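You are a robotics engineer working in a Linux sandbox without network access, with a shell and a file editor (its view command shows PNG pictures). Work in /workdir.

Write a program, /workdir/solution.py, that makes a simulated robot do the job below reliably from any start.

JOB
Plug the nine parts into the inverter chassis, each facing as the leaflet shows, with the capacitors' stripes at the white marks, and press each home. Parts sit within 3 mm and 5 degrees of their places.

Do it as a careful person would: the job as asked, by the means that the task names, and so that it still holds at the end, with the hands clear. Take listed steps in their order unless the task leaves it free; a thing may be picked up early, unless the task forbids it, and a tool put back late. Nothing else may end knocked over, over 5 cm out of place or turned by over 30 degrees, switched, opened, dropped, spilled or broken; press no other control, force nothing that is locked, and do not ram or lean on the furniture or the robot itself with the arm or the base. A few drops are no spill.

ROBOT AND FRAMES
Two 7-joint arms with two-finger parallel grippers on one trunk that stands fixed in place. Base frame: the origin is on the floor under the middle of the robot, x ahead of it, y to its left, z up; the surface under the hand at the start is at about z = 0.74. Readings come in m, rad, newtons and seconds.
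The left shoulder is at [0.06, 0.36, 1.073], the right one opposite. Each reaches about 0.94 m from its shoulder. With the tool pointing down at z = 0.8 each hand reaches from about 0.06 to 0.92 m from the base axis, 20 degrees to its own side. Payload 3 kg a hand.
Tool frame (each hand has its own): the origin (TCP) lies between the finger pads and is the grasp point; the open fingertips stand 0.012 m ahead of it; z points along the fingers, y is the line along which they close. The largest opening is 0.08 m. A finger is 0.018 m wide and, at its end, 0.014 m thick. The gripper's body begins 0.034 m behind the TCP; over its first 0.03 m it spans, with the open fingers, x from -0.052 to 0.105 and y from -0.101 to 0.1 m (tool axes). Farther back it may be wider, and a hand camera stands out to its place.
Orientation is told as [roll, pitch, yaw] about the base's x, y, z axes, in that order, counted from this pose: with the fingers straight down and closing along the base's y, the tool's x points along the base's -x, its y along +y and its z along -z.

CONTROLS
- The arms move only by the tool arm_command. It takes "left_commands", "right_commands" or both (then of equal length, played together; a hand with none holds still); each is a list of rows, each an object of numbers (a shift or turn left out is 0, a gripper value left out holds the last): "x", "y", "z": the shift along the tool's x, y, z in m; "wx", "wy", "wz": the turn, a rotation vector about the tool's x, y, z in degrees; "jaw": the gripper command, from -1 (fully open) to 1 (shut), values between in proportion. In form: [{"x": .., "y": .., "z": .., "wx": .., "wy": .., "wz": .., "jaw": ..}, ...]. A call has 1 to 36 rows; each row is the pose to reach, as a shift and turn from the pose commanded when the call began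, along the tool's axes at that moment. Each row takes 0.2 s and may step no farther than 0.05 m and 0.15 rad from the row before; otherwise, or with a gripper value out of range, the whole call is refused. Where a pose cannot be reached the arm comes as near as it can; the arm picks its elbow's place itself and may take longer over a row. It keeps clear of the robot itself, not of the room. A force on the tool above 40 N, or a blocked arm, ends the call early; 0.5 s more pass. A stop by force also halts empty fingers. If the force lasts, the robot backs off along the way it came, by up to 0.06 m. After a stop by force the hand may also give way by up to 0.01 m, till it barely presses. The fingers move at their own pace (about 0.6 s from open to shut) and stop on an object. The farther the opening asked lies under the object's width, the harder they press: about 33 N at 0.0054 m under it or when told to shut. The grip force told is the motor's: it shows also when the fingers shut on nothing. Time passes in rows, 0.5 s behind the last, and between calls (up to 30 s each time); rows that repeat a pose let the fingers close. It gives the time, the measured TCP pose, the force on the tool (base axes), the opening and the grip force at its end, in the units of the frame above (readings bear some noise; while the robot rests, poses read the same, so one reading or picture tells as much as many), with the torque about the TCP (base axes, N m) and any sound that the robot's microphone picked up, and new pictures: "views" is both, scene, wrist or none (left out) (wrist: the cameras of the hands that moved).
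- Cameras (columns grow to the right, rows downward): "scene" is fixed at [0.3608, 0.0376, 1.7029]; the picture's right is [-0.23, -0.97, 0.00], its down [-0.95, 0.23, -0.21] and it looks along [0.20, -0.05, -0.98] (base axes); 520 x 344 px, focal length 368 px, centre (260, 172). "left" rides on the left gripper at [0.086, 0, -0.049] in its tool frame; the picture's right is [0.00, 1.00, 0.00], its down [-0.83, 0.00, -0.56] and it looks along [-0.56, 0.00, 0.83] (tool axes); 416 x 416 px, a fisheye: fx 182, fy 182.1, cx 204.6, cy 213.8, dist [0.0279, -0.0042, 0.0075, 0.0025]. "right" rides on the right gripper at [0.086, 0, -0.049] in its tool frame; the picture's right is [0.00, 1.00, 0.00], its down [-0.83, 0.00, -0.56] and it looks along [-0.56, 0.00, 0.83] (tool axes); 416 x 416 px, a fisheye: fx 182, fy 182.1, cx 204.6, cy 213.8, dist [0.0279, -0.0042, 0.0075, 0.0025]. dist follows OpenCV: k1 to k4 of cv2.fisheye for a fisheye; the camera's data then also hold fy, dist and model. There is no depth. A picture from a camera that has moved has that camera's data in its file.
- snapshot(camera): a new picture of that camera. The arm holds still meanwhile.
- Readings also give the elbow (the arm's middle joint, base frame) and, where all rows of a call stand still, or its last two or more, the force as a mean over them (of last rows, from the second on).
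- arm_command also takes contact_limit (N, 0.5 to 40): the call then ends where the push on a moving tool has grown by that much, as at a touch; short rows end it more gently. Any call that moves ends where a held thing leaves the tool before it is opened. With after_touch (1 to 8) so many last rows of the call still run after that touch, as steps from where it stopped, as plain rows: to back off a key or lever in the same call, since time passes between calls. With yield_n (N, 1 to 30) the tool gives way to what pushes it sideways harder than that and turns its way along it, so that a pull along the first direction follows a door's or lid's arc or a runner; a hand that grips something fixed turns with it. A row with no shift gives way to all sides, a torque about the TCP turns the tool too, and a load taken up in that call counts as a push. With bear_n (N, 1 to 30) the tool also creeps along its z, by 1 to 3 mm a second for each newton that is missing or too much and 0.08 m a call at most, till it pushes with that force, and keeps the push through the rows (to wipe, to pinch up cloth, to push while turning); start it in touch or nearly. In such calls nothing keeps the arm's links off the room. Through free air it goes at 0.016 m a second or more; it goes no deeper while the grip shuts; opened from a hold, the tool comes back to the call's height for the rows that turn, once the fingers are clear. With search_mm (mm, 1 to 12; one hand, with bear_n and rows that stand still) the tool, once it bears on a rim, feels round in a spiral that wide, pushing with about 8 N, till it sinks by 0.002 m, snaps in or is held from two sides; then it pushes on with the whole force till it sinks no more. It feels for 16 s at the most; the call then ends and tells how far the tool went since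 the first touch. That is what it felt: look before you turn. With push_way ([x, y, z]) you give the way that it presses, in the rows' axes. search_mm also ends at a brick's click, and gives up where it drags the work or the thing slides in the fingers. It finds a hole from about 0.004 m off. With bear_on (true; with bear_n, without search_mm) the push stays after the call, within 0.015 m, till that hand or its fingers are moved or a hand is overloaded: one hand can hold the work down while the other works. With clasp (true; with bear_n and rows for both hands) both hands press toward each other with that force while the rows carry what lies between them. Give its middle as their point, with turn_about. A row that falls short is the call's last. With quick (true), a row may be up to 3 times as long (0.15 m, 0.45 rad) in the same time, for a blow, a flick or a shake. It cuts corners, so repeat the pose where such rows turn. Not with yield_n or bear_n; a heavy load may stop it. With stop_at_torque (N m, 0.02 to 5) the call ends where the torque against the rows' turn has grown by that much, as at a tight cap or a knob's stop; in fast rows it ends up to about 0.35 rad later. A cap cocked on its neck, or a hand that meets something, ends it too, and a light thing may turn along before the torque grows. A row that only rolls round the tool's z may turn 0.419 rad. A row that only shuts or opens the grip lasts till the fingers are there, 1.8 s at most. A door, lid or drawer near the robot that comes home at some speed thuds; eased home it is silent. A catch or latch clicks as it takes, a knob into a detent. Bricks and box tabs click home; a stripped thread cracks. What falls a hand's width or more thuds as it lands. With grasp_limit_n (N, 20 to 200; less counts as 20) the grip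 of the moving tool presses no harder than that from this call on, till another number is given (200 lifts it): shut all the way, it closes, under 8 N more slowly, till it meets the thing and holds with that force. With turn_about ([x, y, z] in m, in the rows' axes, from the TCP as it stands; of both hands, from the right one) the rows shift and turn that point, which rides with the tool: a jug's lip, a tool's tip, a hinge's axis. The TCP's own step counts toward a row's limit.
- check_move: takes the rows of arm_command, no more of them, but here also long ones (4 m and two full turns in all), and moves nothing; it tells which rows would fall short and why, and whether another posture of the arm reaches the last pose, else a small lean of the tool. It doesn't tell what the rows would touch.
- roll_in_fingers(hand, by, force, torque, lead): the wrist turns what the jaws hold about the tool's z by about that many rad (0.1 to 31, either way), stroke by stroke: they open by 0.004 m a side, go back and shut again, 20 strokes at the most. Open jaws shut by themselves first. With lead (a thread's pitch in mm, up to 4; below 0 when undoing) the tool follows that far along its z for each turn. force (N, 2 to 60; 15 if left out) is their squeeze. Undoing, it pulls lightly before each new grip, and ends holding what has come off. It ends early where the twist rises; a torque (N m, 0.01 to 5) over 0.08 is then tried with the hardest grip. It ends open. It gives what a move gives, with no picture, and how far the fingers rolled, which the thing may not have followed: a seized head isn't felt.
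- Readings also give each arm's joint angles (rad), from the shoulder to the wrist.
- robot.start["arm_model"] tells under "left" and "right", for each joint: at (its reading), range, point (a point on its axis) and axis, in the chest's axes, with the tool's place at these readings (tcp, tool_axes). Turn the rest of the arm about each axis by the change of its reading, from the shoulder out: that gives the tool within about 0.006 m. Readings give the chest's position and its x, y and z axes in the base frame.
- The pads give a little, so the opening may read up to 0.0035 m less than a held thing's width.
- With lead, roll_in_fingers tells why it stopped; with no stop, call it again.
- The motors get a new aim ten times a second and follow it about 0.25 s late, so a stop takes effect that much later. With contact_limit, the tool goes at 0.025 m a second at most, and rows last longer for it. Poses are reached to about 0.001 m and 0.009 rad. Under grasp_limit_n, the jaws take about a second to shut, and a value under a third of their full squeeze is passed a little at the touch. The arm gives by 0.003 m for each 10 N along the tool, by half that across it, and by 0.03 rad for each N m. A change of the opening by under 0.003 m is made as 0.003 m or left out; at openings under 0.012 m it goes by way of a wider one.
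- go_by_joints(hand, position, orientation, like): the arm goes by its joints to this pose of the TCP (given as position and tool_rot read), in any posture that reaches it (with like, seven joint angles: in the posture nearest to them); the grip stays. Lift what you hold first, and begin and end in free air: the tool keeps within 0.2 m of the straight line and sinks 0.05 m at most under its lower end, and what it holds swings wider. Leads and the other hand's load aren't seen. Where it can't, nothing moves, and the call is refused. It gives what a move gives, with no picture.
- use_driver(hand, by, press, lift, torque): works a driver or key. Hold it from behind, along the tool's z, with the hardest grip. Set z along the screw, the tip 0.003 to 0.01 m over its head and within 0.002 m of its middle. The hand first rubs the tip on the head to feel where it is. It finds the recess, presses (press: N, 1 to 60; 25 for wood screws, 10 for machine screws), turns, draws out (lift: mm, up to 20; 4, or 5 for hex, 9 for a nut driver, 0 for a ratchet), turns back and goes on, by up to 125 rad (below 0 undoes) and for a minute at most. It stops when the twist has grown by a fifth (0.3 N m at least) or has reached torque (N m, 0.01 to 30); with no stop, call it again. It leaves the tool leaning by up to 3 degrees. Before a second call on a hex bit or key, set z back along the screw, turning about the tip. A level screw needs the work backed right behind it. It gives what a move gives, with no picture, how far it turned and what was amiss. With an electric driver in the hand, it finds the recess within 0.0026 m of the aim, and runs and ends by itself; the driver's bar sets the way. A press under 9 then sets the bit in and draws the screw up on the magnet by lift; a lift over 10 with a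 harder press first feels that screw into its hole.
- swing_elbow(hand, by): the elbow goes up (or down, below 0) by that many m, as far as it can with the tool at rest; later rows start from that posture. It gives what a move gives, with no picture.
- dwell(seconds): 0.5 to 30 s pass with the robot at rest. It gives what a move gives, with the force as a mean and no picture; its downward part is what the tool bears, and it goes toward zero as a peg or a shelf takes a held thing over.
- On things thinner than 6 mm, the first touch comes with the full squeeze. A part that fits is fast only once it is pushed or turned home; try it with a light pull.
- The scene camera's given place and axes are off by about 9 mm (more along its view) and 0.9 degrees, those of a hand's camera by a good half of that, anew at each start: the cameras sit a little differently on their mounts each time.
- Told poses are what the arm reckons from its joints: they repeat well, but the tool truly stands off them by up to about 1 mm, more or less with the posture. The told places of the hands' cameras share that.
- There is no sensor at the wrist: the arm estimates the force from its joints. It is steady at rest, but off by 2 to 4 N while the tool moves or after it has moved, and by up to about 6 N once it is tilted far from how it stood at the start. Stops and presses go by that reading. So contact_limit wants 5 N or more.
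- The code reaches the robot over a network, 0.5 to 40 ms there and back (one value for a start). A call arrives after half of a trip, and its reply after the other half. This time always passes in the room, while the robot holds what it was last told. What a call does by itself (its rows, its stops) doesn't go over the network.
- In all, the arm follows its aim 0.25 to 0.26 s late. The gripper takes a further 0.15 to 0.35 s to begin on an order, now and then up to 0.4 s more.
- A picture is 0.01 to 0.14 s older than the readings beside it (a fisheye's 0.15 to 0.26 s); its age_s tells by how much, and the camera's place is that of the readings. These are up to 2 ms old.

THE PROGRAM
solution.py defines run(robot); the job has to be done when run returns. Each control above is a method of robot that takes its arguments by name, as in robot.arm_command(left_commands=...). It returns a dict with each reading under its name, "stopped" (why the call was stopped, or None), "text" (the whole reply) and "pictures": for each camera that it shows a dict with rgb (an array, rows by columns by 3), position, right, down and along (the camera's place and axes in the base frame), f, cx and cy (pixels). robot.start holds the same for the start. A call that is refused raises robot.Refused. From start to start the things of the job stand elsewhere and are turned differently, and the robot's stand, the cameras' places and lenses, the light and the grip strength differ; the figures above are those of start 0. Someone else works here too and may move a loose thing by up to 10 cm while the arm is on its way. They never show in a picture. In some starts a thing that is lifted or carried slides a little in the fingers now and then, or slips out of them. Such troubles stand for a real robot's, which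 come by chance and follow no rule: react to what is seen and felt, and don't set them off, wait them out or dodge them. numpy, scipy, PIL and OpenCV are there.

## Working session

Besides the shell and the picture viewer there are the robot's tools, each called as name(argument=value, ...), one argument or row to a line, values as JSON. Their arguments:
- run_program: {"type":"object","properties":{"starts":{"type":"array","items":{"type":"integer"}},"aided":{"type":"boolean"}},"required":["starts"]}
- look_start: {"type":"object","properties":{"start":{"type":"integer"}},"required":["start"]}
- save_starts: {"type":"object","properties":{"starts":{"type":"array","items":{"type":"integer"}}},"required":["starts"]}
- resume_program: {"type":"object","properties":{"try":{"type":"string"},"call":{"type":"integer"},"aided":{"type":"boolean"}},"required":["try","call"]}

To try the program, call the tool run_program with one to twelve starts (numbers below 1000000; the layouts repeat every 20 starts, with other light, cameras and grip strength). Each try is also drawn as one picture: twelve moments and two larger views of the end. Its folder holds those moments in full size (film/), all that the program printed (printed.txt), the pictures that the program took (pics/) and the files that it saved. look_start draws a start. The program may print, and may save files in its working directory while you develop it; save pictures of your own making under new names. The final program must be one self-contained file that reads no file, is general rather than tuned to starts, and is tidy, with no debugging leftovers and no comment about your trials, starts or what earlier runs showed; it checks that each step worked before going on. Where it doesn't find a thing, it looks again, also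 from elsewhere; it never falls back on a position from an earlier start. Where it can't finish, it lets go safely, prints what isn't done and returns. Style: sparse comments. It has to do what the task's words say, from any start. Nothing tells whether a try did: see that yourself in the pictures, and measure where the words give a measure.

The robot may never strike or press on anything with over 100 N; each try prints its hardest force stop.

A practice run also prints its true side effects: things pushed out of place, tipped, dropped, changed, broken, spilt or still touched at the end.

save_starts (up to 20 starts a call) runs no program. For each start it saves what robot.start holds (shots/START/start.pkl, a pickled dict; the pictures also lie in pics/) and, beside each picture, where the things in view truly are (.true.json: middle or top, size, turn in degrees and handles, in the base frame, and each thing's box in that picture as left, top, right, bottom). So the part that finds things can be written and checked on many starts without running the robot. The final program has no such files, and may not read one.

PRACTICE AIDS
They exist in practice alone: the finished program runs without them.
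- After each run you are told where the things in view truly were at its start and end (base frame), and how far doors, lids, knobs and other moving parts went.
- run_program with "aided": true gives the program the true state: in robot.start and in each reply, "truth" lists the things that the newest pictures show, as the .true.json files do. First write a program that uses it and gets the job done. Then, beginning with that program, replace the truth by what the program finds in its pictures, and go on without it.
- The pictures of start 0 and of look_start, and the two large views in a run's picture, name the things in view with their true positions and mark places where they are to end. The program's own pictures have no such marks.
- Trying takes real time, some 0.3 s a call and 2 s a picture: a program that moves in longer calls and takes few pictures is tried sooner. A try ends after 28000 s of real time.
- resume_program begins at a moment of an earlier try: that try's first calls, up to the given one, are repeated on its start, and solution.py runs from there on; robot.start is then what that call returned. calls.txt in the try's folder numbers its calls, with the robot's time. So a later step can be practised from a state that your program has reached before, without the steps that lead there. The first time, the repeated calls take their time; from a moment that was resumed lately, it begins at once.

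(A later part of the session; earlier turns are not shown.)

```bash
cd /workdir && cat src/c_vision.py src/d_scene.py
```

```text
# ---------------------------------------------------------------- pictures

class View:
    """One picture, with the camera's told pose and a correction of it."""

    def __init__(self, picture, mount, hand):
        u, _, vt = np.linalg.svd(np.c_[picture["right"], picture["down"], picture["along"]])
        self.told, self.mount, self.own = Pose(picture["position"], u @ vt), mount, np.zeros(6)
        self.focal = np.array([picture["f"], picture["fy"]])
        self.middle = np.array([picture["cx"], picture["cy"]], float)
        self.bend = np.array(picture["dist"], float)
        self.rgb = np.array(picture["rgb"], np.float32)
        self.hand = hand

    @property
    def pose(self):
        return self.told.nudged(self.mount + self.own)

    def stretch(self, angle):
        square = angle * angle
        k1, k2, k3, k4 = self.bend.tolist()
        return 1 + square * (k1 + square * (k2 + square * (k3 + square * k4)))

    def image_of(self, q):
        r = np.hypot(q[..., 0], q[..., 1]) + 1e-12
        angle = np.minimum(np.arctan2(r, q[..., 2]), 1.5)
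        return self.middle + self.focal * q[..., :2] * (angle * self.stretch(angle) / r)[..., None]

    def project(self, points):
        return self.image_of(self.pose.local(points))

    def rays(self, pixels):
        m = (pixels - self.middle) / self.focal
        r = angle = np.linalg.norm(m, axis=-1) + 1e-12
        for _ in range(6):
            angle = r / self.stretch(np.minimum(angle, 1.3))
        return np.c_[m * (np.sin(angle) / r)[:, None], np.cos(angle)] @ self.pose.R.T

    def covers(self, pixels):
        size = np.array(self.rgb.shape[1::-1])
        return np.linalg.norm(pixels - size / 2, axis=-1) < size[0] / 2 - 8

    def read(self, pixels, how=cv2.INTER_LINEAR):
        listed = pixels.reshape(-1, 2).astype(np.float32)
        rows = np.resize(listed, (len(listed) // 1024 + 1, 1024, 2))
        values = cv2.remap(self.rgb, rows, None, how, borderMode=cv2.BORDER_REPLICATE)
        return values.reshape(-1, 3)[:len(listed)].reshape(pixels.shape[:-1] + (3,))

    def balance(self, bodies):
        """Scales the colours so that the bare table has its palette colour."""
        pixels = np.mgrid[:self.rgb.shape[1]:7, :self.rgb.shape[0]:7].reshape(2, -1).T.astype(float)
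        rays = self.rays(pixels)
        depth, _, colour, _ = cast(bodies + [self.hand], self.pose.p, rays)
        x, y, _ = (self.pose.p + rays * depth[:, None]).T
        samples = self.read(pixels[(colour == TABLE) & self.covers(pixels) & (x > 0.25) & (x < 0.78) & (abs(y) < 0.7)])
        if len(samples) > 20:
            tints = unit(samples)
            misfit = np.linalg.norm(tints - np.median(tints, axis=0), axis=1)
            self.rgb *= PALETTE[TABLE] / np.median(samples[misfit <= np.median(misfit)], axis=0)
        return self


# ---------------------------------------------------------------- searching by colour

HUES = np.array([[0.707, -0.707, 0.0], [0.408, 0.408, -0.816]]).T


def colour_fit(rgb):
    """Log likelihood of each palette colour, in sun or shade."""
    def beyond(value, low, high):
        return value - np.clip(value, low, high)

    light = np.maximum(rgb.mean(-1, keepdims=True), 0) + 6
    chroma, hues = np.linalg.norm(PALETTE @ HUES, axis=1), unit(PALETTE @ HUES + 1e-6)
    along, across = rgb @ HUES @ hues.T / light, rgb @ HUES @ (hues[:, ::-1] * (1, -1)).T / light
    grain = 0.012 + 0.04 * SATURATIONS[:, 1] + 1.3 / light
    misfit = ((beyond(along, *SATURATIONS.T) / grain) ** 2 + (across / grain) ** 2
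              + (beyond(np.log(light), *np.log(LIGHTS.T)) / 0.2) ** 2
              + (beyond(along * light, -99, 1.2 * chroma + 12) / 8) ** 2)
    volume = (np.ptp(SATURATIONS, axis=1) + 2.5 * grain) * 2.5 * grain * (np.ptp(np.log(LIGHTS), axis=1) + 0.5)
    fits = np.log(np.exp(-0.5 * misfit) / volume + 0.25)
    fits[..., BLACK] = fits[..., [BLACK, TRAY]].max(-1)
    return fits


class Evidence:
    """How much better each colour explains the pixels round a place than the known bodies do."""

    def __init__(self, view, bodies, centre, radius, most=110):
        self.view, self.camera = view, view.pose
        half = min(1.3 * view.focal[0] * radius / np.linalg.norm(centre - self.camera.p), 208)
        self.size = min(most, int(2 * half) + 2)
        self.step = 2 * half / self.size
        self.corner = np.clip(view.project(centre), half, 416 - half) - half
        pixels = self.corner + np.indices((self.size, self.size)).transpose(1, 2, 0) * self.step
        self.rays = view.rays(pixels.reshape(-1, 2))
        self.depth, _, self.colour, _ = cast(bodies + [view.hand], self.camera.p, self.rays)
        fits, nearby = colour_fit(view.read(pixels)), self.nearby(self.colour)
        gain = np.clip(fits - np.where(nearby, fits, -9).max(2, keepdims=True), -3, 3)
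        blind = nearby[..., HAND] | ~view.covers(pixels)
        blind[[0, -1]] = blind[:, [0, -1]] = True
        gain[blind] = 0
        self.gain, self.blind = gain.reshape(-1, len(PALETTE)), blind.ravel()

    def nearby(self, colour):
        return ndimage.maximum_filter(colour.reshape(self.size, -1, 1) == np.arange(len(PALETTE)), (3, 3, 1))

    def cells(self, q):
        cell = np.clip((self.view.image_of(q) - self.corner) / self.step + 0.5, 0, self.size - 1).astype(int)
        return cell[..., 0] * self.size + cell[..., 1]

    def score(self, skin, places, turns):
        """Summed gain of a coloured skin at each of many poses."""
        points, normals, areas, colours = skin
        places, turns = np.float32(self.camera.local(places)), np.float32(turns.transpose(0, 2, 1) @ self.camera.R)
        q = np.float32(points) @ turns + places[:, None]
        distance = np.sqrt(np.einsum("npk,npk->np", q, q))
        shown = np.maximum(-np.einsum("npk,npk->np", np.float32(normals) @ turns, q), 0) / distance ** 3
        cells = self.cells(q)
        shown *= self.depth[cells] > distance - 2 * MM
        return (shown * self.gain[cells, colours]) @ areas * self.view.focal[0] ** 2

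    def gains(self, shape, pose, blurred=False):
        """The gain of each pixel that a body at this pose would fill; if blurred, with any colour next to it."""
        depth, _, colour, _ = cast([(shape, pose)], self.camera.p, self.rays)
        filled = (depth < 9) & (depth < self.depth + MM) & ~self.blind
        if blurred:
            nearby = self.nearby(np.where(filled, colour, self.colour)).reshape(self.gain.shape)
            return np.where(nearby, self.gain, -3).max(1)[filled] * self.step ** 2
        return self.gain[filled, colour[filled]] * self.step ** 2


def climb(evidence, skin, poses, spread, axes=np.eye(3), keep=5, rounds=8):
    """The best few unlike poses among those given, improved by random steps along the axes, with their scores."""
    middle = skin[0].mean(0)
    skin = (skin[0] - middle,) + skin[1:]

    def judge(places, turns):
        some = 200000 // len(skin[0])
        return np.concatenate([sum(e.score(skin, places[k:k + some], turns[k:k + some]) for e in evidence)
                               for k in range(0, len(places), some)])

    places, turns = poses[0] + poses[1] @ middle, poses[1]
    scores, found = judge(places, turns), []
    dice = np.random.default_rng(0)
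    while len(found) < keep and scores.max() > -np.inf:
        place, facing = places[scores.argmax()], turns[scores.argmax()]
        scores[((turns * facing).sum((1, 2)) > 2.6) & (np.linalg.norm(places - place, axis=1) < 0.05)] = -np.inf
        for k in range(rounds):
            steps = dice.normal(size=(48, 6)) * spread * 0.75 ** k * (dice.random((48, 6)) < 0.7)
            steps[0] = 0
            tried = place + steps[:, :3] @ axes.T, turn(steps[:, 3:] @ axes.T) @ facing
            merits = judge(*tried)
            place, facing = (t[merits.argmax()] for t in tried)
        found.append((merits.max(), Pose(place - facing @ middle, facing)))
    return sorted(found, key=lambda f: -f[0])


# ---------------------------------------------------------------- fitting models to edges

def shaded(colour, normal):
    return PALETTE[colour] * (0.55 + 0.45 * np.clip(normal[:, 2:], -0.4, 1))


class Edges:
    """Points on the edges of a body that a view should show, and where it does show them."""

    def __init__(self, view, shape, pose, others, spacing):
        camera = view.pose
        facing = np.einsum("esk,ek->es", shape.sides, pose.local(camera.p) - shape.ends[:, 0]) > 0
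        sharp = (shape.sides[:, 0] * shape.sides[:, 1]).sum(1) < 0.75
        used = np.flatnonzero((facing[:, 0] != facing[:, 1]) | (facing.all(1) & sharp))
        ends = view.project(pose(shape.ends[used]))
        count = (np.linalg.norm(ends[:, 1] - ends[:, 0], axis=1) / spacing + 0.5).astype(int)
        edge = np.repeat(used, count)
        share = (np.arange(len(edge)) - np.repeat(np.cumsum(count) - count, count) + 0.5) / np.repeat(count, count)
        run = shape.ends[edge, 1] - shape.ends[edge, 0]
        points = shape.ends[edge, 0] + run * share[:, None]
        world = pose(points)
        pixels = view.project(world)
        along = unit(view.project(pose(points + run * 1e-3)) - pixels)
        across = along[:, ::-1] * (1, -1)
        distance = np.linalg.norm(world - camera.p, axis=1)

        bodies = [(shape, pose)] + others + [view.hand]
        steps = np.array([-0.15, 0.15, -1.6, 1.6])[:, None, None]
        hits = cast(bodies, camera.p, view.rays((pixels + steps * across).reshape(-1, 2)))
        depth, which, colour = (h.reshape(4, -1) for h in hits[:3])
        tone = shaded(hits[2], hits[3]).reshape(4, -1, 3)
        keep = view.covers(pixels) & (depth[:2] > distance - 0.8 * MM).all(0) & (which[:2] == 0).any(0)
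        keep &= (colour != HAND).all(0) & (which >= 0).all(0)
        keep &= np.linalg.norm(tone[1] - tone[0], axis=1) > 18
        uneven = np.where(np.linalg.norm(unit(tone[1]) - unit(tone[0]), axis=1) > 0.12, 1.4, 1)[:, None]
        contrasts = np.stack([tone[1] * k - tone[0] / k for k in (1, uneven, 1 / uneven)], axis=1)
        crowded = (abs(tone[2:] - tone[:2]).max((0, 2)) > 25)
        self.trust = np.where(colour[0] == colour[1], 0.4, 1.0)[keep] * np.where(crowded, 0.25, 1.0)[keep]
        self.view, self.points, self.contrasts = view, points[keep], contrasts[keep]
        self.edge, self.share = edge[keep], share[keep]  # DEV
        self.along, self.across = along[keep], across[keep]
        self.outward = (self.slopes(pose)[0][:, :3] * (self.points - shape.centre)).sum(1)

    def search(self, pose, reach):
        """Finds each edge across its line; where the hues differ, either side may be in sun or in shade."""
        view = self.view
        pixels = view.project(pose(self.points))
        steps = np.arange(-reach - 1, reach + 1.01, 0.5)
        line = pixels[:, None] + steps[:, None] * self.across[:, None]
        profile = sum(view.read(line + k * self.along[:, None], how=cv2.INTER_CUBIC) for k in (-1, 0, 1)) / 3
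        change = profile[:, 2:] - profile[:, :-2]
        slope = unit(self.contrasts) @ change.transpose(0, 2, 1)
        before, here, after = slope[..., :-2], slope[..., 1:-1], slope[..., 2:]
        likeness = here / (np.linalg.norm(change[:, None, 1:-1], axis=3) + 2)
        merit = np.sqrt(np.maximum(here, 0)) * likeness ** 2 * np.exp(-0.5 * (steps[2:-2] / reach) ** 2)
        merit *= ((here >= before) & (here > after)) * np.array([[1], [0.7], [0.7]])
        peak = (np.arange(len(merit)),) + np.unravel_index(merit.reshape(len(merit), -1).argmax(1), merit.shape[1:])
        bulge = np.minimum(before[peak] - 2 * here[peak] + after[peak], -1e-6)
        offset = steps[2:-2][peak[2]] + np.clip(0.25 * (before[peak] - after[peak]) / bulge, -0.3, 0.3)
        self.found = pixels + offset[:, None] * self.across
        contrast = self.contrasts[peak[:2]]
        self.strength = np.clip(here[peak] / (3 + 0.08 * np.linalg.norm(contrast, axis=1)), 0, 1) ** 2 * (merit[peak] > 0)
        self.swelling = np.c_[np.sign(contrast.sum(1)), self.outward]

    def misses(self, pose):
        return ((self.view.project(pose(self.points)) - self.found) * self.across).sum(1)

    def slopes(self, pose):
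        """Change of the misses with a twist of the body and with one of the camera."""
        camera = self.view.pose
        q = camera.local(pose(self.points))
        base = self.view.image_of(q)
        g = np.stack([((self.view.image_of(q + e * 1e-6) - base) * self.across).sum(1) for e in np.eye(3)], 1) * 1e6
        h = g @ camera.R.T @ pose.R
        return np.c_[h, np.cross(self.points, h)], -np.c_[g, np.cross(q, g)]

    def weights(self, misses, scale):
        return self.trust * self.strength / (1 + (misses / scale) ** 2) ** 2


def spreads(shift, degrees):
    return np.r_[np.broadcast_to(shift, 3) * MM, np.radians(np.broadcast_to(degrees, 3))] + 1e-7


def fit(shape, start, views, others, spread, reaches, axes=None, calibrate=False):
    """The share of a body's edges that the views show at the best pose near start, and that pose.

    The spread tells how far the pose may be off, along the body's axes or the given ones. Glare and
    errors of size are allowed for. To calibrate, the views' mount and own poses are corrected as well.
    """
    small = shape.radius < 0.06
    frame_turn = np.kron(np.eye(2), np.eye(3) if axes is None else axes.T @ start.R)
    belief = np.r_[spread, 0.5, 0.015 if small else 1e-4]
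    if calibrate:
        belief = np.r_[belief, spreads((5, 5, 9), 0.6), np.tile(spreads(0.4, 0.06), len(views))]
    stiffness = np.diag(belief ** -2)
    stiffness[:6, :6] = frame_turn.T @ stiffness[:6, :6] @ frame_turn
    pose, swell, support = start, np.zeros(2), 0.0
    for reach in reaches:
        edges = [Edges(view, shape, pose, others, 2.0 if small else 4.0) for view in views]
        seen = [(k, e) for k, e in enumerate(edges) if len(e.points) > 2]
        if not seen:
            return 0.0, start
        for _, e in seen:
            e.search(pose, reach)
        for scale in (0.7, 0.5):
            state = np.r_[start.twist_to(pose), swell]
            if calibrate:
                state = np.r_[state, views[0].mount, np.concatenate([view.own for view in views])]
            normal, pull = stiffness.copy(), -stiffness @ state
            for k, e in seen:
                misses = e.misses(pose) + e.swelling @ swell
                slopes = np.zeros((len(misses), len(state)))
                slopes[:, :6], camera = e.slopes(pose)
                slopes[:, 6:8] = e.swelling
                if calibrate:
                    slopes[:, 8:14] = slopes[:, 14 + 6 * k:20 + 6 * k] = camera
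                weights = e.weights(misses, reach * scale) / 0.7 ** 2
                normal += slopes.T @ (slopes * weights[:, None])
                pull -= slopes.T @ (weights * misses)
            step = np.linalg.solve(normal, pull)
            pose, swell = pose.nudged(step[:6]), swell + step[6:8]
            if calibrate:
                views[0].mount += step[8:14]
< truncated lines 285-326 >
......, 0], cells[..., 1]]).min(-1)

    def clearance(self, places, turns, openings):
        """How far the hand stays above everything at each of many poses."""
        found = []
        for k in range(0, len(places), 400):
            p, across = places[k:k + 400, None], turns[k:k + 400].transpose(0, 2, 1)
            finger = FINGER_POINTS + openings[k:k + 400, None, None] * (0, 0.5, 0)
            found.append(np.min([self.gaps(self.near, p + finger @ across),
                                 self.gaps(self.near, p + finger * (1, -1, 1) @ across),
                                 self.gaps(self.wide, p + HOUSING_POINTS @ across) - MM], axis=0))
        return np.concatenate(found + [[]])


class Thing:
    """Something whose seat is its pose on a base: a tray, the chassis, a hand or nothing."""

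    def __init__(self, name, shape, colour):
        self.name, self.shape, self.colour = name, shape, colour
        self.base = self.seat = None
        self.last_seen, self.ruled_out = np.array([0.5, 0.0, TABLE_TOP]), []

    @property
    def known(self):
        return self.seat is not None and (not isinstance(self.base, Thing) or self.base.known)

    @property
    def pose(self):
        return self.seat if self.base is None else self.base.pose @ self.seat

    @property
    def centre(self):
        return self.pose(self.shape.centre)

    def put(self, pose, base=None):
        self.base, self.seat = base, pose if base is None else base.pose.inverse() @ pose

    def lose(self):
        if self.known:
            self.last_seen = self.centre
        self.base = self.seat = None


class Part(Thing):
    def __init__(self, name, kind, holder, nest, socket):
        super().__init__(name, kind.shape, kind.colour)
        self.kind, self.holder = kind, holder
        self.nest, self.socket = Pose(np.array(nest) * MM), Pose(np.array(socket) * MM)
        self.base, self.seat = holder, self.nest
        self.undisturbed, self.pressed = True, False
        self.width, self.reseats, self.failed_grasps = 0.0, 0, []

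    @property
    def held(self):
        return isinstance(self.base, Arm)

    def put(self, pose, base=None):
        """The fuse is alike all round and at both ends, so it is kept in the attitude nearest to upright."""
        if self.kind is FUSE and not isinstance(base, Arm) and abs(pose.R[2, 0]) < 0.9:
            along = pose.R[:, 0] * (-1 if base is not None and pose.R[:, 0] @ base.pose.R[:, 0] < 0 else 1)
            across = unit(np.cross(UP, along))
            pose = Pose(pose.p, np.c_[along, across, np.cross(along, across)])
        super().put(pose, base)


def spun(centres, turns, offsets, yaws, middle):
    """Poses with their middle at each centre and offset, in each attitude and at each yaw."""
    shifts = np.array([(x, y, 0) for x in offsets for y in offsets]) * MM
    spots = (np.reshape(centres, (-1, 1, 3)) + shifts).reshape(-1, 3)
    turns = (turn(np.radians(yaws)[:, None] * UP)[:, None] @ np.array(turns)).reshape(-1, 3, 3)
    return (spots[:, None] - turns @ middle).reshape(-1, 3), np.tile(turns, (len(spots), 1, 1))


def best(scored):
    return max(scored, key=lambda entry: entry[0])


class Scene:
    def __init__(self):
        self.chassis = Thing("chassis", CHASSIS, BOARD)
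        trays = {CAPACITOR_TRAY: Thing("capacitor tray", CAPACITOR_TRAY, TRAY),
                 MODULE_TRAY: Thing("module tray", MODULE_TRAY, TRAY)}
        self.trays = list(trays.values())
        self.bases = [self.chassis] + self.trays
        self.parts = [Part(name, kind, trays[shape], nest, socket) for name, kind, shape, nest, socket in LEAFLET]
        self.clutter = np.zeros(GRID.shape[:2], np.float32)

    def bodies(self, *without):
        return [(t.shape, t.pose) for t in self.bases + self.parts if t.known and t not in without] + [BENCH]

    def relief(self, *without):
        return Relief(self.bodies(*without)[:-1], self.clutter)

    def load(self, base):
        return [part for part in self.parts if part.base is base]

    def base_under(self, place):
        for base in self.bases:
            if base.known and (abs(base.pose.local(place)) < base.shape.corners.max(0))[:2].all():
                return base
        return None

    def map_clutter(self, views):
        """Takes each large patch that no view shows as table for an obstacle, rising from its edge."""
        bodies, spots = self.bodies(), np.c_[GRID.reshape(-1, 2), np.full(GRID.size // 2, TABLE_TOP)]
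        bare = Relief(bodies[:-1], 0 * self.clutter).wide[2::4, 2::4].ravel() > TABLE_TOP + MM
        for view in views:
            pixels = view.project(spots)
            fits = colour_fit(view.read(pixels))
            bare |= (view.covers(pixels) & (np.linalg.norm(spots - view.pose.p, axis=1) < 0.6)
                     & (fits[:, TABLE] > fits[:, [HAND, WHITE, METAL]].max(1) + 2))
        covered = ~ndimage.binary_opening(bare.reshape(self.clutter.shape), np.ones((5, 5)))
        covered = ndimage.binary_opening(covered, np.ones((17, 17)))
        inside = ndimage.distance_transform_edt(covered) * CELL
        self.clutter = np.float32(np.clip(1.5 * inside - 0.03, 0.02, 0.28) * covered)

    def seeds(self, views, colours, heights, blur, count):
        """Places at these heights where the views show these colours and nothing known explains them."""
        bodies, spots = self.bodies(), np.dstack([GRID, heights + 0 * self.clutter])
        total = np.zeros(self.clutter.shape)
        for view in views:
            e = Evidence(view, bodies, view.pose(UP * 0.1), 1.0, 170)
            q = e.camera.local(spots)
            cells, distance = e.cells(q), np.linalg.norm(q, axis=2)
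            total += np.maximum(e.gain[:, colours].max(1), -1)[cells] * (e.depth[cells] > distance) / distance
        likely = np.where(self.clutter > 0, 0.25, 1) * (self.clutter < 0.05) * (GRID[..., 0] < 0.9)
        total = ndimage.gaussian_filter(total * likely, blur / CELL)
        peaks = (total == ndimage.maximum_filter(total, int(4 * blur / CELL) + 3)) & (total > 0)
        return list(spots[peaks][np.argsort(-total[peaks])[:count]])

    def base_seeds(self, base, views):
        colours, level = ([BOARD], BOARD_TOP) if base is self.chassis else ([TRAY, PINK], TABLE_TOP)
        return [seed - 6 * MM * UP for seed in self.seeds(views, colours, level + 6 * MM, 0.04, 2)]

    def part_seeds(self, part, views):
        return self.seeds(views, [part.colour], self.relief().exact[2::4, 2::4] + 8 * MM, 6 * MM, 4)

    def presence(self, thing, pose, views):
        """From -1 to 1: how well the colours in the views bear out a thing at this pose."""
        bodies, shape = self.bodies(thing), thing.shape
        gains = np.concatenate([Evidence(view, bodies, pose(shape.centre), shape.radius, 60).gains(shape, pose, True)
                                for view in views] + [[]])
        return gains.sum() / (abs(gains).sum() + 60)

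    def match_base(self, base, views, centre, yaws=range(0, 360, 9), rise=0):
        """The best score and pose for the chassis or a tray, level and near the centre."""
        bodies = self.bodies(base, *self.load(base))
        evidence = [Evidence(view, bodies, centre, 0.17, 150) for view in views]
        skins = [base.shape.skin(7 * MM)]
        for part in self.load(base):
            points, normals, areas, colours = part.shape.skin(12 * MM)
            skins.append((part.seat(points), normals @ part.seat.R.T, areas, colours))
        skin = [np.concatenate(column) for column in zip(*skins)]
        skin = tuple(column[skin[1][:, 2] > 0.5] for column in skin)
        poses = spun(centre, [np.eye(3)], range(-24, 25, 12), yaws, np.zeros(3))
        return climb(evidence, skin, poses, spreads((8, 8, rise), (0, 0, 4)), keep=6, rounds=12)[0]

    def match_part(self, part, views, centre):
        """The best score and pose for a part near the centre, however it lies."""
        bodies, shape = self.bodies(part), part.shape
        views = sorted(views, key=lambda view: np.linalg.norm(view.pose.p - centre))[:3]
        evidence = [Evidence(view, bodies, centre, shape.radius + 0.025, 90) for view in views]
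        places, turns = spun(centre, part.kind.rests, (-9, -3, 3, 9), np.arange(0, 360, 20), shape.centre)
        relief = Relief(bodies[:-1], 0 * self.clutter)
        points = shape.skin(8 * MM)[0]
        places[:, 2] -= relief.gaps(relief.exact, places[:, None] + points @ turns.transpose(0, 2, 1))
        starts = [pose for _, pose in climb(evidence, shape.skin(5 * MM), (places, turns), spreads(3, 9), keep=20)[:8]]
        seats = [base.pose @ seat @ flat(0, 0, 0, yaw) for yaw in (0, 180)
                 for base, seat in ((part.holder, part.nest), (self.chassis, part.socket)) if base.known]
        found = []
        for start in starts + [seat for seat in seats if np.linalg.norm(seat(shape.centre) - centre) < 0.03]:
            support, pose = fit(shape, start, views, bodies, spreads(3, 10), (5, 4, 3, 2, 1.5))
            found.append((sum(e.gains(shape, pose).sum() for e in evidence) * (0.5 + support), pose))
        note("match", part.name, [(round(s), round(p.yaw), round(p.tilt)) for s, p in found])  # DEV
        return best(found)

    def calibrate(self, views):
        """Corrects the chassis' pose and the camera mount that the views share; true if the views agree."""
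        chassis, bodies = self.chassis, self.bodies(self.chassis)
        for _ in range(3):
            supports = []
            for view in views:
                view.own = np.zeros(6)
                rough = self.match_base(chassis, [view], chassis.pose.p, [chassis.pose.yaw], rise=8)[1]
                support, seen = best(fit(CHASSIS, start, [view], bodies, spreads(6, 0.7), (10, 7, 5, 3, 2))
                                     for start in (chassis.pose, rough))
                view.own = view.told.twist_to(chassis.pose @ seen.inverse() @ view.pose) - view.mount
                supports.append(support)
            good = [view for view, support in zip(views, supports) if support >= 0.68 * max(supports)]
            start = flat(*chassis.pose.p[:2], BOARD_TOP, chassis.pose.yaw)
            support, pose = fit(CHASSIS, start, good, bodies, spreads((9, 9, 0.3), (0.05, 0.05, 4)), (3, 3, 2, 1.5),
                                calibrate=True)
            note("calibrate", support, np.round(supports, 2), views[0].mount, pose.p, pose.yaw, max(np.linalg.norm(view.own[:3]) for view in good) * 1000)  # DEV
            chassis.put(pose)
            if len(good) == len(views):
                break
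        return len(good) > 3 and support > 0.45 and max(np.linalg.norm(view.own[:3]) for view in good) < 3 * MM

    def confirm(self, thing, views, starts, spread, leeway=0.0):
        """Fits a thing from each start, the first preferred, and puts it there if the views bear it out."""
        found = []
        for start in starts:
            thing.put(start, thing.base)
            support, pose = fit(thing.shape, start, views, self.bodies(thing), spread,
                                (7, 5, 3, 2, 1.5) if found else (4, 3, 2, 1.5), np.eye(3))
            found.append((support - 0.06 * bool(found), support, pose))
        _, support, pose = best(found)
        thing.put(pose, thing.base)
        presence = self.presence(thing, pose, views)
        note("track", thing.name, support, presence, starts[0].twist_to(pose), "other" if pose is not found[0][2] else "")  # DEV
        if thing in self.bases:
            needed = 0.45 if presence > 0.4 else 0.52
        else:
            needed = max(0.56, 0.8 - presence)
        if support + leeway <= needed:
            thing.put(starts[0], thing.base)
        return support + leeway > needed

    def track_base(self, base, views, leeway=0.0):
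        """Corrects the pose of the chassis or a tray; false if it isn't near where it was."""
        start = flat(*base.pose.p[:2], BOARD_TOP if base is self.chassis else TABLE_TOP, base.pose.yaw)
        rough = self.match_base(base, views, start.p, [start.yaw])[1]
        return self.confirm(base, views, [start, rough], spreads((3, 3, 0.7), (0.15, 0.15, 2)), leeway)

    def track_part(self, part, views, leeway=0.0):
        """Corrects the pose of a part; false if it isn't near where it was."""
        shape, bodies = part.shape, self.bodies(part)
        evidence = [Evidence(view, bodies, part.centre, shape.radius + 0.02, 90) for view in views]
        poses = spun(part.centre, [part.pose.R], range(-12, 13, 4), (-15, 0, 15), shape.centre)
        rough = climb(evidence, shape.skin(4 * MM), poses, spreads((2, 2, 0), (0, 0, 6)), keep=1)[0][1]
        if part.undisturbed:
            spread = spreads((1.0, 1.0, 0.3), 0.4)
        else:
            spread = spreads((1.5, 1.5, 1.0 if part.base is self.chassis else 0.5), (1.2, 1.2, 3))
        beside = [part.pose.shifted(np.r_[way, 0]) for way in circle(0, 0, 5 * MM, 4)]
        return self.confirm(part, views, [part.pose, rough] + beside, spread, leeway)

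    def identify(self, part, views):
        """Finds how a part lies where it is supposed to be; false, and the part unknown, if it isn't there."""
        pose = self.match_part(part, views, part.centre)[1]
        part.put(pose, self.base_under(pose(part.shape.centre)))
        if not self.confirm(part, views, [part.pose], spreads(1, 3), 0.06):
            part.base = part.seat = None
            return False
        part.undisturbed = False
        self.clutter[(np.linalg.norm(GRID - part.centre[:2], axis=2) < 0.06) & (self.clutter < 0.05)] = 0
        return True

    def track_held(self, part, view):
        """Finds where a part sits in the fingers now; it can have slid and turned between the pads."""
        tool, bodies, shape = part.base.pose, self.bodies(part), part.shape
        evidence = Evidence(view, bodies, part.centre, shape.radius + 0.015, 130)
        slides = [tool @ Pose(np.array([x, 0, z]) * MM, about("y", angle)) @ part.seat
                  for x in range(-8, 9, 4) for z in range(-4, 17, 4) for angle in range(-40, 41, 10)]
        poses = np.array([pose.p for pose in slides]), np.array([pose.R for pose in slides])
        climbed = climb([evidence], shape.skin(4 * MM), poses, spreads((2, 0, 2), (0, 5, 0)), tool.R, keep=2)
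        starts = [(part.pose, 0.8, 1.5)] + [(part.pose.shifted(-drop * MM * UP), 1.5, 4) for drop in (2, 5, 8)]
        found = []
        for start, shift, degrees in starts + [(pose, 3, 6) for _, pose in climbed]:
            spread = spreads((shift, 0.5, shift), (0.4, degrees, 1.5 if part.kind is CAPACITOR else 0.4))
            support, pose = fit(shape, start, [view], bodies, spread, (4, 3, 2, 1.5), tool.R)
            found.append((support - 0.08 * bool(found), pose))
        note("held", part.name, *[f"{s:.2f} " + fmt(tool.twist_to(p @ part.seat.inverse())) for s, p in [best(found), found[0]]], np.round([f[0] for f in found], 2))  # DEV
        part.put(best(found)[1], part.base)
```

```bash
cd /workdir && tail -8 src/c_vision.py; sed -n 1,45p src/d_scene.py; cat src/e_arm.py src/f_plan.py
```

```text
            pose, swell = pose.nudged(step[:6]), swell + step[6:8]
            if calibrate:
                views[0].mount += step[8:14]
                for view, own in zip(views, step[14:].reshape(-1, 6)):
                    view.own += own
        support = (sum(e.weights(e.misses(pose) + e.swelling @ swell, 1.5).sum() for _, e in seen)
                   / (sum(e.trust.sum() for _, e in seen) + 3))
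    return support, pose


# ---------------------------------------------------------------- what stands where

AREA_CORNER, AREA_SIZE, CELL = np.array([0.14, -0.8]), np.array([0.96, 1.7]), 4 * MM
GRID = AREA_CORNER + (np.indices((AREA_SIZE / CELL).round().astype(int)).transpose(1, 2, 0) + 0.5) * CELL


def outline_points(prisms, step):
    ends = Shape(prisms).ends
    return np.concatenate([np.linspace(a, b, int(np.linalg.norm(b - a) / step) + 2) for a, b in ends])


# One finger, with the strip that its tip sweeps as it closes.
FINGER_POINTS = np.unique(outline_points(fingers(0)[:2] + block(0, 0, 18, 10, 11.9, 12, HAND), 3 * MM).round(4), axis=0)
HOUSING_POINTS = np.r_[outline_points(HOUSING.prisms, 12 * MM), HOUSING.skin(14 * MM)[0]]
HOUSING_POINTS = HOUSING_POINTS[(HOUSING_POINTS[:, 2] > -0.07) | (np.arange(len(HOUSING_POINTS)) % 4 == 0)]


class Relief:
    """The height of everything on the table, by the millimetre."""

    def __init__(self, bodies, clutter):
        self.exact = cv2.resize(clutter + np.float32(TABLE_TOP), None, fx=CELL / MM, fy=CELL / MM)
        known = np.zeros_like(self.exact)
        for corners in sorted((pose(p.corners) for shape, pose in bodies for p in shape.prisms),
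                              key=lambda c: c[:, 2].max()):
            cv2.fillConvexPoly(known, cv2.convexHull(np.int32(self.cells(corners)[:, ::-1])), corners[:, 2].max())
        self.exact = np.maximum(self.exact, known)
        self.near, self.wide = (cv2.dilate(self.exact, np.ones((n, n), np.uint8)) for n in (3, 15))

    def cells(self, points):
        return np.clip((points[..., :2] - AREA_CORNER) / MM, 0, np.array(self.exact.shape) - 1).astype(int)

    def gaps(self, heights, points):
        cells = self.cells(points)
        return (points[..., 2] - heights[cells[..., 0], cells[..., 1]]).min(-1)

    def clearance(self, places, turns, openings):
        """How far the hand stays above everything at each of many poses."""
        found = []
        for k in range(0, len(places), 400):
            p, across = places[k:k + 400, None], turns[k:k + 400].transpose(0, 2, 1)
            finger = FINGER_POINTS + openings[k:k + 400, None, None] * (0, 0.5, 0)
            found.append(np.min([self.gaps(self.near, p + finger @ across),


# ---------------------------------------------------------------- the arms

DOWN = np.diag([-1.0, 1.0, -1.0])
WIDE_OPEN = 0.08
WRIST_POINTS = 0.07 * np.r_[[-UP], np.c_[circle(0, 0, 0.7, 8), np.full(8, -0.7)], np.c_[circle(0, 0, 1, 8), np.zeros(8)]]


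class Trouble(Exception):
    """A step didn't go as it should."""


def attitude(R):
    """A tool's lean, as a turn vector, and its spin about its own axis."""
    lean = aligning(UP, -R[:, 2])
    return turn_vector(lean), np.radians(Pose(R=lean.T @ R @ DOWN).yaw)


def lean_of(turns):
    return np.arccos(np.clip(-turns[..., 2, 2], -1, 1))


def jaw_for(opening):
    return 1 - 2 * min(opening, WIDE_OPEN) / WIDE_OPEN


def wrapped(angle):
    return (angle + np.pi) % (2 * np.pi) - np.pi


class Arm:
    def __init__(self, robot, side):
        self.robot, self.side, self.sign = robot, side, 1 if side == "left" else -1
        model = robot.start["arm_model"][side]
        self.shoulder = np.add(robot.start["chest position"], model["point"][0])
        self.roll_middle, self.roll_span = np.mean(model["range"][6]), np.ptp(model["range"][6]) / 2
        self.rest_pose = Pose((0.40, 0.50 * self.sign, 1.03), DOWN)
        self.easy_joints = [0, 0, 0, 2.3, 0, 0.9, 0]
        self.reply, self.mount, self.tangled = robot.start, np.zeros(6), False

    def reading(self, name):
        return np.array(self.reply[f"{self.side}_{name}"], float)

    @property
    def pose(self):
        return Pose(self.reading("position"), Rotation.from_euler("xyz", self.reading("tool_rot")).as_matrix() @ DOWN)

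    @property
    def width(self):
        return float(self.reading("width"))

    def view(self, picture):
        return View(picture, self.mount, (Shape(fingers(self.width, 1.5) + PALM), self.pose))

    def posture(self, places, turns):
        """Roughly, with the elbow up: the reach, the wrist's bend and place, the last joint's angle from its middle."""
        pointing = turns[..., 2]
        back = places - 0.207 * pointing - self.shoulder
        reach = np.linalg.norm(back, axis=-1)
        ahead, aside = unit(back), unit(np.cross(UP, back))
        span = np.clip(reach - 0.07, 0.2, 0.715)[..., None]
        dip = np.arccos((span ** 2 + 0.393 ** 2 - 0.327 ** 2) / (2 * 0.393 * span)) + 0.21
        hinge = np.cross(np.cos(dip) * ahead + np.sin(dip) * np.cross(aside, ahead), pointing)
        bend = (hinge * aside).sum(-1)
        hinge = hinge + 0.15 * aside
        wrist = back + self.shoulder + 0.088 * unit(np.cross(hinge, pointing))
        roll = self.sign * np.arctan2(-(hinge * turns[..., 0]).sum(-1), (hinge * turns[..., 1]).sum(-1))
        return reach, bend, wrist, wrapped(roll - self.roll_middle)

    @property
    def roll(self):
        return self.posture(self.pose.p, self.pose.R)[3]

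    def wrist_gaps(self, relief, places, turns):
        return relief.gaps(relief.wide, self.posture(places, turns)[2][:, None] + WRIST_POINTS)

    def strain(self, places, turns):
        """A cost for how awkward tool poses are."""
        reach, bend, _, roll = self.posture(places, turns)
        lean = lean_of(turns)
        excess = [(reach - 0.70) / 0.045, (0.40 - reach) / 0.04, (0.1 - bend) / 0.15,
                  (abs(roll) - self.roll_span + 0.5 + 0.3 * lean) / 0.25]
        return (np.maximum(excess, 0) ** 2).sum(0) + reach + (lean / 0.5) ** 2 + 0.02 * abs(roll)

    def facing(self, place, roll):
        """The upright tool pose at a place with the last joint so many degrees from its middle."""
        x, y, _ = place - self.shoulder
        return Pose(place, turn(UP * (np.arctan2(y, x) + self.sign * (self.roll_middle + np.radians(roll)))) @ DOWN)

    def route(self, a, b, pace, swing):
        """Tool poses on the way from a to b, wide of the shoulder and spinning the way that the last joint allows."""
        (lean_a, spin_a), (lean_b, spin_b) = attitude(a.R), attitude(b.R)
        line = np.linspace(a.p, b.p, 41) - self.shoulder
        radii = np.linalg.norm(line[:, :2], axis=1)
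        line[:, :2] *= np.maximum(min(0.38, radii[0], radii[-1]) / radii, 1)[:, None]
        way = np.r_[0, np.cumsum(np.linalg.norm(np.diff(line, axis=0), axis=1) + 1e-9)]

        def poses(spin, count):
            share = np.linspace(0, 1, count + 1)[:, None]
            return (self.shoulder + np.hstack([np.interp(share * way[-1], way, column) for column in line.T]),
                    turn(lean_a + share * (lean_b - lean_a)) @ turn((spin_a + share * spin) * UP) @ DOWN)

        spin, leaning = wrapped(spin_b - spin_a), np.linalg.norm(lean_b - lean_a)
        if abs(spin) + leaning + 5 * np.linalg.norm(b.p[:2] - a.p[:2]) > 0.2:
            spin = min((spin + lap * 2 * np.pi for lap in (0, 1, -1)),
                       key=lambda s: abs(np.unwrap(self.posture(*poses(s, 24))[3])).max() + 0.01 * abs(s))
        steps = max(way[-1] / pace, (abs(spin) + leaning) / swing)
        return tuple(column[1:] for column in poses(spin, int(steps) + 1))

    def path(self, stations, pace, swing):
        legs = zip([self.pose] + stations, stations)
        return [[Pose(*pose) for pose in zip(*self.route(a, b, pace, swing))] for a, b in legs]

    def rows(self, poses):
        start, rows, swing = self.pose, [], np.zeros(3)
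        for pose in poses:
            twist = start.twist_to(pose)
            swing = min(twist[3:], twist[3:] - 2 * np.pi * unit(twist[3:]), key=lambda w: np.linalg.norm(w - swing))
            rows.append(dict(zip(("x", "y", "z", "wx", "wy", "wz"), np.r_[twist[:3], np.degrees(swing)].tolist())))
        return rows

    def call(self, control, **arguments):
        try:
            self.reply = control(**arguments)
        except self.robot.Refused as refusal:
            self.tangled = True
            raise Trouble(f"the {self.side} arm refuses: {refusal}") from None
        return self.reply

    def command(self, rows, **options):
        return self.call(self.robot.arm_command, **{f"{self.side}_commands": rows}, **options)

    def can_follow(self, stations):
        rows = self.rows(sum(self.path(stations, 0.3, 0.5), []))
        try:
            text = self.robot.check_move(**{f"{self.side}_commands": rows[:36]})["text"]
        except self.robot.Refused:
            note("refused")  # DEV
            return False
        note("check", len(rows), text)  # DEV
        return "would fall short" not in text

    def follow(self, stations, opening=None, **options):
        """Moves through the stations, pausing at each; gives why it stopped early, if it did."""
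        poses = sum((leg + leg[-1:] for leg in self.path(stations, 0.035, 0.12)), [])
        while poses:
            rows = self.rows(poses[:35])
            rows = list(itertools.takewhile(lambda row: np.linalg.norm([row["wx"], row["wy"], row["wz"]]) < 175, rows))
            if opening is not None:
                rows[0]["jaw"] = jaw_for(opening)
            if self.command(rows + rows[-1:], **options)["stopped"]:
                return self.reply["stopped"]
            poses = poses[len(rows):]
        return None

    def move(self, stations, opening=None, within=6 * MM, **options):
        """Moves through the stations and makes sure of reaching the last."""
        for _ in range(3):
            stopped = self.follow(stations, opening, **options)
            if stopped:
                raise Trouble(f"the {self.side} arm {stopped}")
            if self.pose.is_near(stations[-1], within, 1.2):
                return
            note("miss", self.pose.twist_to(stations[-1]))  # DEV
            if not self.pose.is_near(stations[-1], 0.025, 12):
                break
            stations = stations[-1:]
        if not self.pose.is_near(stations[-1], within + 2 * MM, 2.3):
            self.tangled = True
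            raise Trouble(f"the {self.side} arm doesn't reach its aim")

    def untangle(self):
        """Rises and goes to rest by the joints, in an easy posture."""
        self.follow([self.pose.shifted(max(self.rest_pose.p[2] - self.pose.p[2], 0) * UP)])
        if self.pose.p[2] > TABLE_TOP + 0.2:
            self.call(self.robot.go_by_joints, hand=self.side, position=self.rest_pose.p.tolist(),
                      orientation=[0, 0, 0], like=self.easy_joints)
        self.tangled = False

    def set_jaws(self, opening):
        self.command([{"jaw": jaw_for(opening)}])

    def press(self, force, **options):
        """Bears straight down with a force, then eases off; true if something snapped home."""
        down = (-self.pose.R[2]).tolist()
        reply = self.command([{}] * 6, bear_n=force, push_way=down, **options)
        note("press", force, reply["t"], reply.get("heard"), self.reading("wrist_force"), reply["stopped"])  # DEV
        if np.linalg.norm(self.reading("wrist_force")) > 7:
            self.command([{}] * 6, bear_n=1, push_way=down)
        return "snap" in str(reply.get("heard"))


# ---------------------------------------------------------------- choosing grasps and places

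SPARE = 5 * MM


class Grasps:
    """Tool poses in a part's frame, each with the width that it takes, the opening for it and a cost."""

    def __init__(self, places, turns, widths, openings, costs):
        self.columns = places, turns, widths, openings, costs
        self.places, self.turns, self.widths, self.openings, self.costs = self.columns

    def __getitem__(self, which):
        return Grasps(*(column[which] for column in self.columns))

    def __len__(self):
        return len(self.costs)

    def at(self, pose):
        return pose(self.places), pose.R @ self.turns

    def dearer(self, by):
        return Grasps(*self.columns[:-1], self.costs + by)

    def clear_at(self, pose, relief):
        """Those that leave the hand clear of everything with the part at a pose; close calls cost more."""
        turns = self.at(pose)[1]
        some = self[(turns[:, 2, 2] < -0.45) & (abs(turns[:, 2, 1]) < 0.43)]
        places, turns = some.at(pose)
        gaps = relief.clearance(places, turns, some.openings)
        return some.dearer(np.maximum(1 - gaps / (5 * MM), 0) ** 2 + 8 * turns[:, 2, 1] ** 2)[gaps > 1.2 * MM]


def with_openings(places, turns, widths, costs):
    """Each grasp twice: with room to spare beside the part and, dearer, with half of that."""
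    both = [(places, turns, widths, widths + 2 * SPARE, costs), (places, turns, widths, widths + SPARE, costs + 1.5)]
    return Grasps(*map(np.concatenate, zip(*both)))


def pinch_grasps(kind, pinch):
    azimuth, x, y, width, length, low, high = pinch
    across = about("z", azimuth)[:, 0]
    along, origin = np.cross(across, UP), np.array([x, y, 0.0])
    side = 2 * (length // 4 + 2) if length > 10 else 2
    u, z, angle = (g.ravel() for g in np.meshgrid(np.arange(-side, side + 1, 2), np.arange(high + 6, low - 7, -2),
                                                  np.radians(np.arange(-180, 180, 5))))

    def on_pad(points):
        du, dz = np.float32(points[:, 0] - u[:, None]), np.float32(points[:, 1] - z[:, None])
        sin, cos = np.float32(np.sin(angle)[:, None]), np.float32(np.cos(angle)[:, None])
        return abs(du * cos + dz * sin), du * sin - dz * cos

    face = (np.indices((12, 12)).reshape(2, -1).T + 0.5) / 12 * (length, high - low) + (-length / 2, low)
    touch = np.clip(9.5 - np.abs(on_pad(face)), 0, 1).prod(0)
    full = min(length, 18) * min(high - low, 18)
    cover = np.minimum(touch.mean(1) * length * (high - low) / full, 1)
    lever = touch @ face[:, 0] / (touch.sum(1) + 1e-6) + origin @ along
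    costs = 2.5 * (1 - cover) ** 2 + 25 * np.maximum(0.3 - cover, 0) + 1 - full / 324 + (lever / 7) ** 2 + (u / 20) ** 2

    points = (outline_points(kind.shape.prisms, 4 * MM) / MM - origin) @ np.c_[along, UP, across]
    hull, proud = points[ConvexHull(points[:, :2]).vertices], points[abs(points[:, 2]) > width / 2 + 1.5]
    sideways, ahead = on_pad(proud)
    good = (cover > 0.12) & (costs < 7) & (on_pad(hull)[1] > -32).all(1) & ((sideways > 12) | (ahead > 10.5)).all(1)

    pointing = np.outer(np.sin(angle), along) - np.outer(np.cos(angle), UP)
    places = (origin + np.outer(u, along) + np.outer(z, UP) - 3 * pointing) * MM
    turns = np.stack([np.cross(across, pointing), np.broadcast_to(across, pointing.shape), pointing], 2)
    return [(places[good], turns[good] * flip, np.full(good.sum(), width * MM), costs[good])
            for flip in ((1, 1, 1), (-1, -1, 1))]


@functools.lru_cache(None)
def all_grasps(kind):
    return with_openings(*map(np.concatenate, zip(*sum((pinch_grasps(kind, pinch) for pinch in kind.pinches), []))))


class Plan:
    """One hand takes a part and brings it to a seat on a base, or on the table."""

    def __init__(self, cost, arm, grasp, base, seat):
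        self.cost, self.arm, self.base, self.seat = cost, arm, base, seat
        self.grasp, self.width, self.opening = Pose(grasp.places, grasp.turns), grasp.widths, grasp.openings

    @property
    def goal(self):
        return self.seat if self.base is None else self.base.pose @ self.seat

    def is_clear(self, grasp, relief, least):
        tool = self.goal @ grasp
        return relief.clearance(tool.p[None], tool.R[None], self.opening[None])[0] > least


def free_spots(relief, near):
    """A few well separated places on the table with much room round them."""
    room = ndimage.distance_transform_edt(relief.exact[2::4, 2::4] < TABLE_TOP + MM) * CELL
    cost = (np.linalg.norm(GRID - near[:2], axis=2) + 6 * np.maximum(0.15 - room, 0)
            + 5 * np.maximum(0.36 - GRID[..., 0], 0))
    spots = []
    for _ in range(5):
        spots.append(np.r_[GRID.reshape(-1, 2)[cost.argmin()], TABLE_TOP])
        cost[np.linalg.norm(GRID - spots[-1][:2], axis=2) < 0.12] = np.inf
    return spots


class Planner:
    """Finds ways to bring a part home or else to a handier place."""

    def __init__(self, scene, arms, part):
        self.scene, self.arms, self.part = scene, arms, part
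        self.relief, self.home = scene.relief(part), scene.chassis.pose @ part.socket
        if part.held:
            grasp = part.seat.inverse()
            self.grasps = with_openings(grasp.p[None], grasp.R[None], np.array([part.width]), np.zeros(1))
        else:
            self.grasps = all_grasps(part.kind).clear_at(part.pose, self.relief)
            for failed in part.failed_grasps:
                self.grasps = self.grasps.dearer(1.5 * ((self.grasps.turns * failed.R).sum((1, 2)) > 2.85))

    def effort(self, arm, grasps, pose):
        places, turns = grasps.at(pose)
        return arm.strain(places, turns) + 99 * (arm.wrist_gaps(self.relief, places, turns) < 5 * MM)

    def options(self, grasps, base, seat, extra, count):
        """For each arm, the cheapest few unlike grasps that take the part to a seat."""
        part, goal, found = self.part, seat if base is None else base.pose @ seat, []
        for arm in [part.base] if part.held else self.arms:
            costs = grasps.costs + self.effort(arm, grasps, goal) + extra
            if not part.held:
                costs += self.effort(arm, grasps, part.pose)
            if base is not None:
                costs += 0.6 * grasps.costs + 2 * np.maximum(lean_of(grasps.at(goal)[1]) / 0.3 - 1, 0) ** 2
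            for _ in range(count):
                if len(costs) and costs.min() < 80:
                    k = costs.argmin()
                    found.append(Plan(costs[k], arm, grasps[k], base, seat))
                    costs[(grasps.turns * grasps.turns[k]).sum((1, 2)) > 2.93] = np.inf
        return found

    def still_to_do(self, pose):
        """A guess at the cost of the steps that follow once the part lies at a pose."""
        if pose.tilt < 10:
            holds = [about("z", yaw) @ DOWN for yaw in (0, 180)]
            return 6 + min(arm.strain(pose.p, pose.R @ hold) + arm.strain(self.home.p, self.home.R @ hold)
                           for arm in self.arms for hold in holds)
        top = unit(pose.R[:, 2] * (1, 1, 0) + 1e-6)
        hold = about("z", np.degrees(np.arctan2(top[1], top[0]))) @ about("y", min(50, pose.tilt / 2)) @ DOWN
        return 10 + pose.tilt / 8 + min(arm.strain(pose.p, hold) for arm in self.arms)

    def to_socket(self):
        return self.options(self.grasps.clear_at(self.home, self.relief), self.scene.chassis, self.part.socket, 0, 5)

    def to_nest(self):
        part, relief, found = self.part, self.relief, []
        if part.holder.known and (part.held or np.linalg.norm(part.pose.p - part.holder.pose(part.nest.p)) > 5 * MM):
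            for seat in (part.nest, part.nest @ flat(0, 0, 0, 180)):
                nest = part.holder.pose @ seat
                if relief.gaps(relief.exact, nest(part.shape.skin(4 * MM)[0])) > -10 * MM:
                    found += self.options(self.grasps.clear_at(nest, relief), part.holder, seat,
                                          self.still_to_do(nest) + 2, 2)
        return found

    def to_table(self):
        part, found = self.part, []
        bare, spots = Relief([], 0 * self.scene.clutter), free_spots(self.relief, (part.pose.p + self.home.p) / 2)
        for rest, risk in [(rest, 0) for rest in part.kind.steady] + [(part.pose.R, 25)]:
            middle, depth = rest @ part.shape.centre * (1, 1, 0), (part.shape.corners @ rest[2]).min()
            seats = [(k, flat(*spot, yaw) @ Pose(-middle - depth * UP, rest))
                     for k, spot in enumerate(spots) for yaw in range(0, 360, 30)]
            some = self.grasps.clear_at(seats[0][1], bare)
            leans = sum(lean_of(some.at(pose)[1]) ** 2 for pose in (part.pose, seats[0][1]))
            some = some[np.argsort(some.costs + 4 * leans)[:200]]
            for k, seat in seats if len(some) else []:
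                found += self.options(some, None, seat, self.still_to_do(seat) + risk + 0.2 * k, 1)
        return found

    def plans(self, homeward=True):
        """The plans, best first; detours are only worked out where no easy way home serves."""
        found = sorted(self.to_socket() if homeward else [], key=lambda plan: plan.cost)
        while found and found[0].cost < 10:
            yield found.pop(0)
        for plan in sorted(found + self.to_nest() + self.to_table(), key=lambda plan: plan.cost):
            if plan.is_clear(plan.grasp, self.relief, MM):
                yield plan
```

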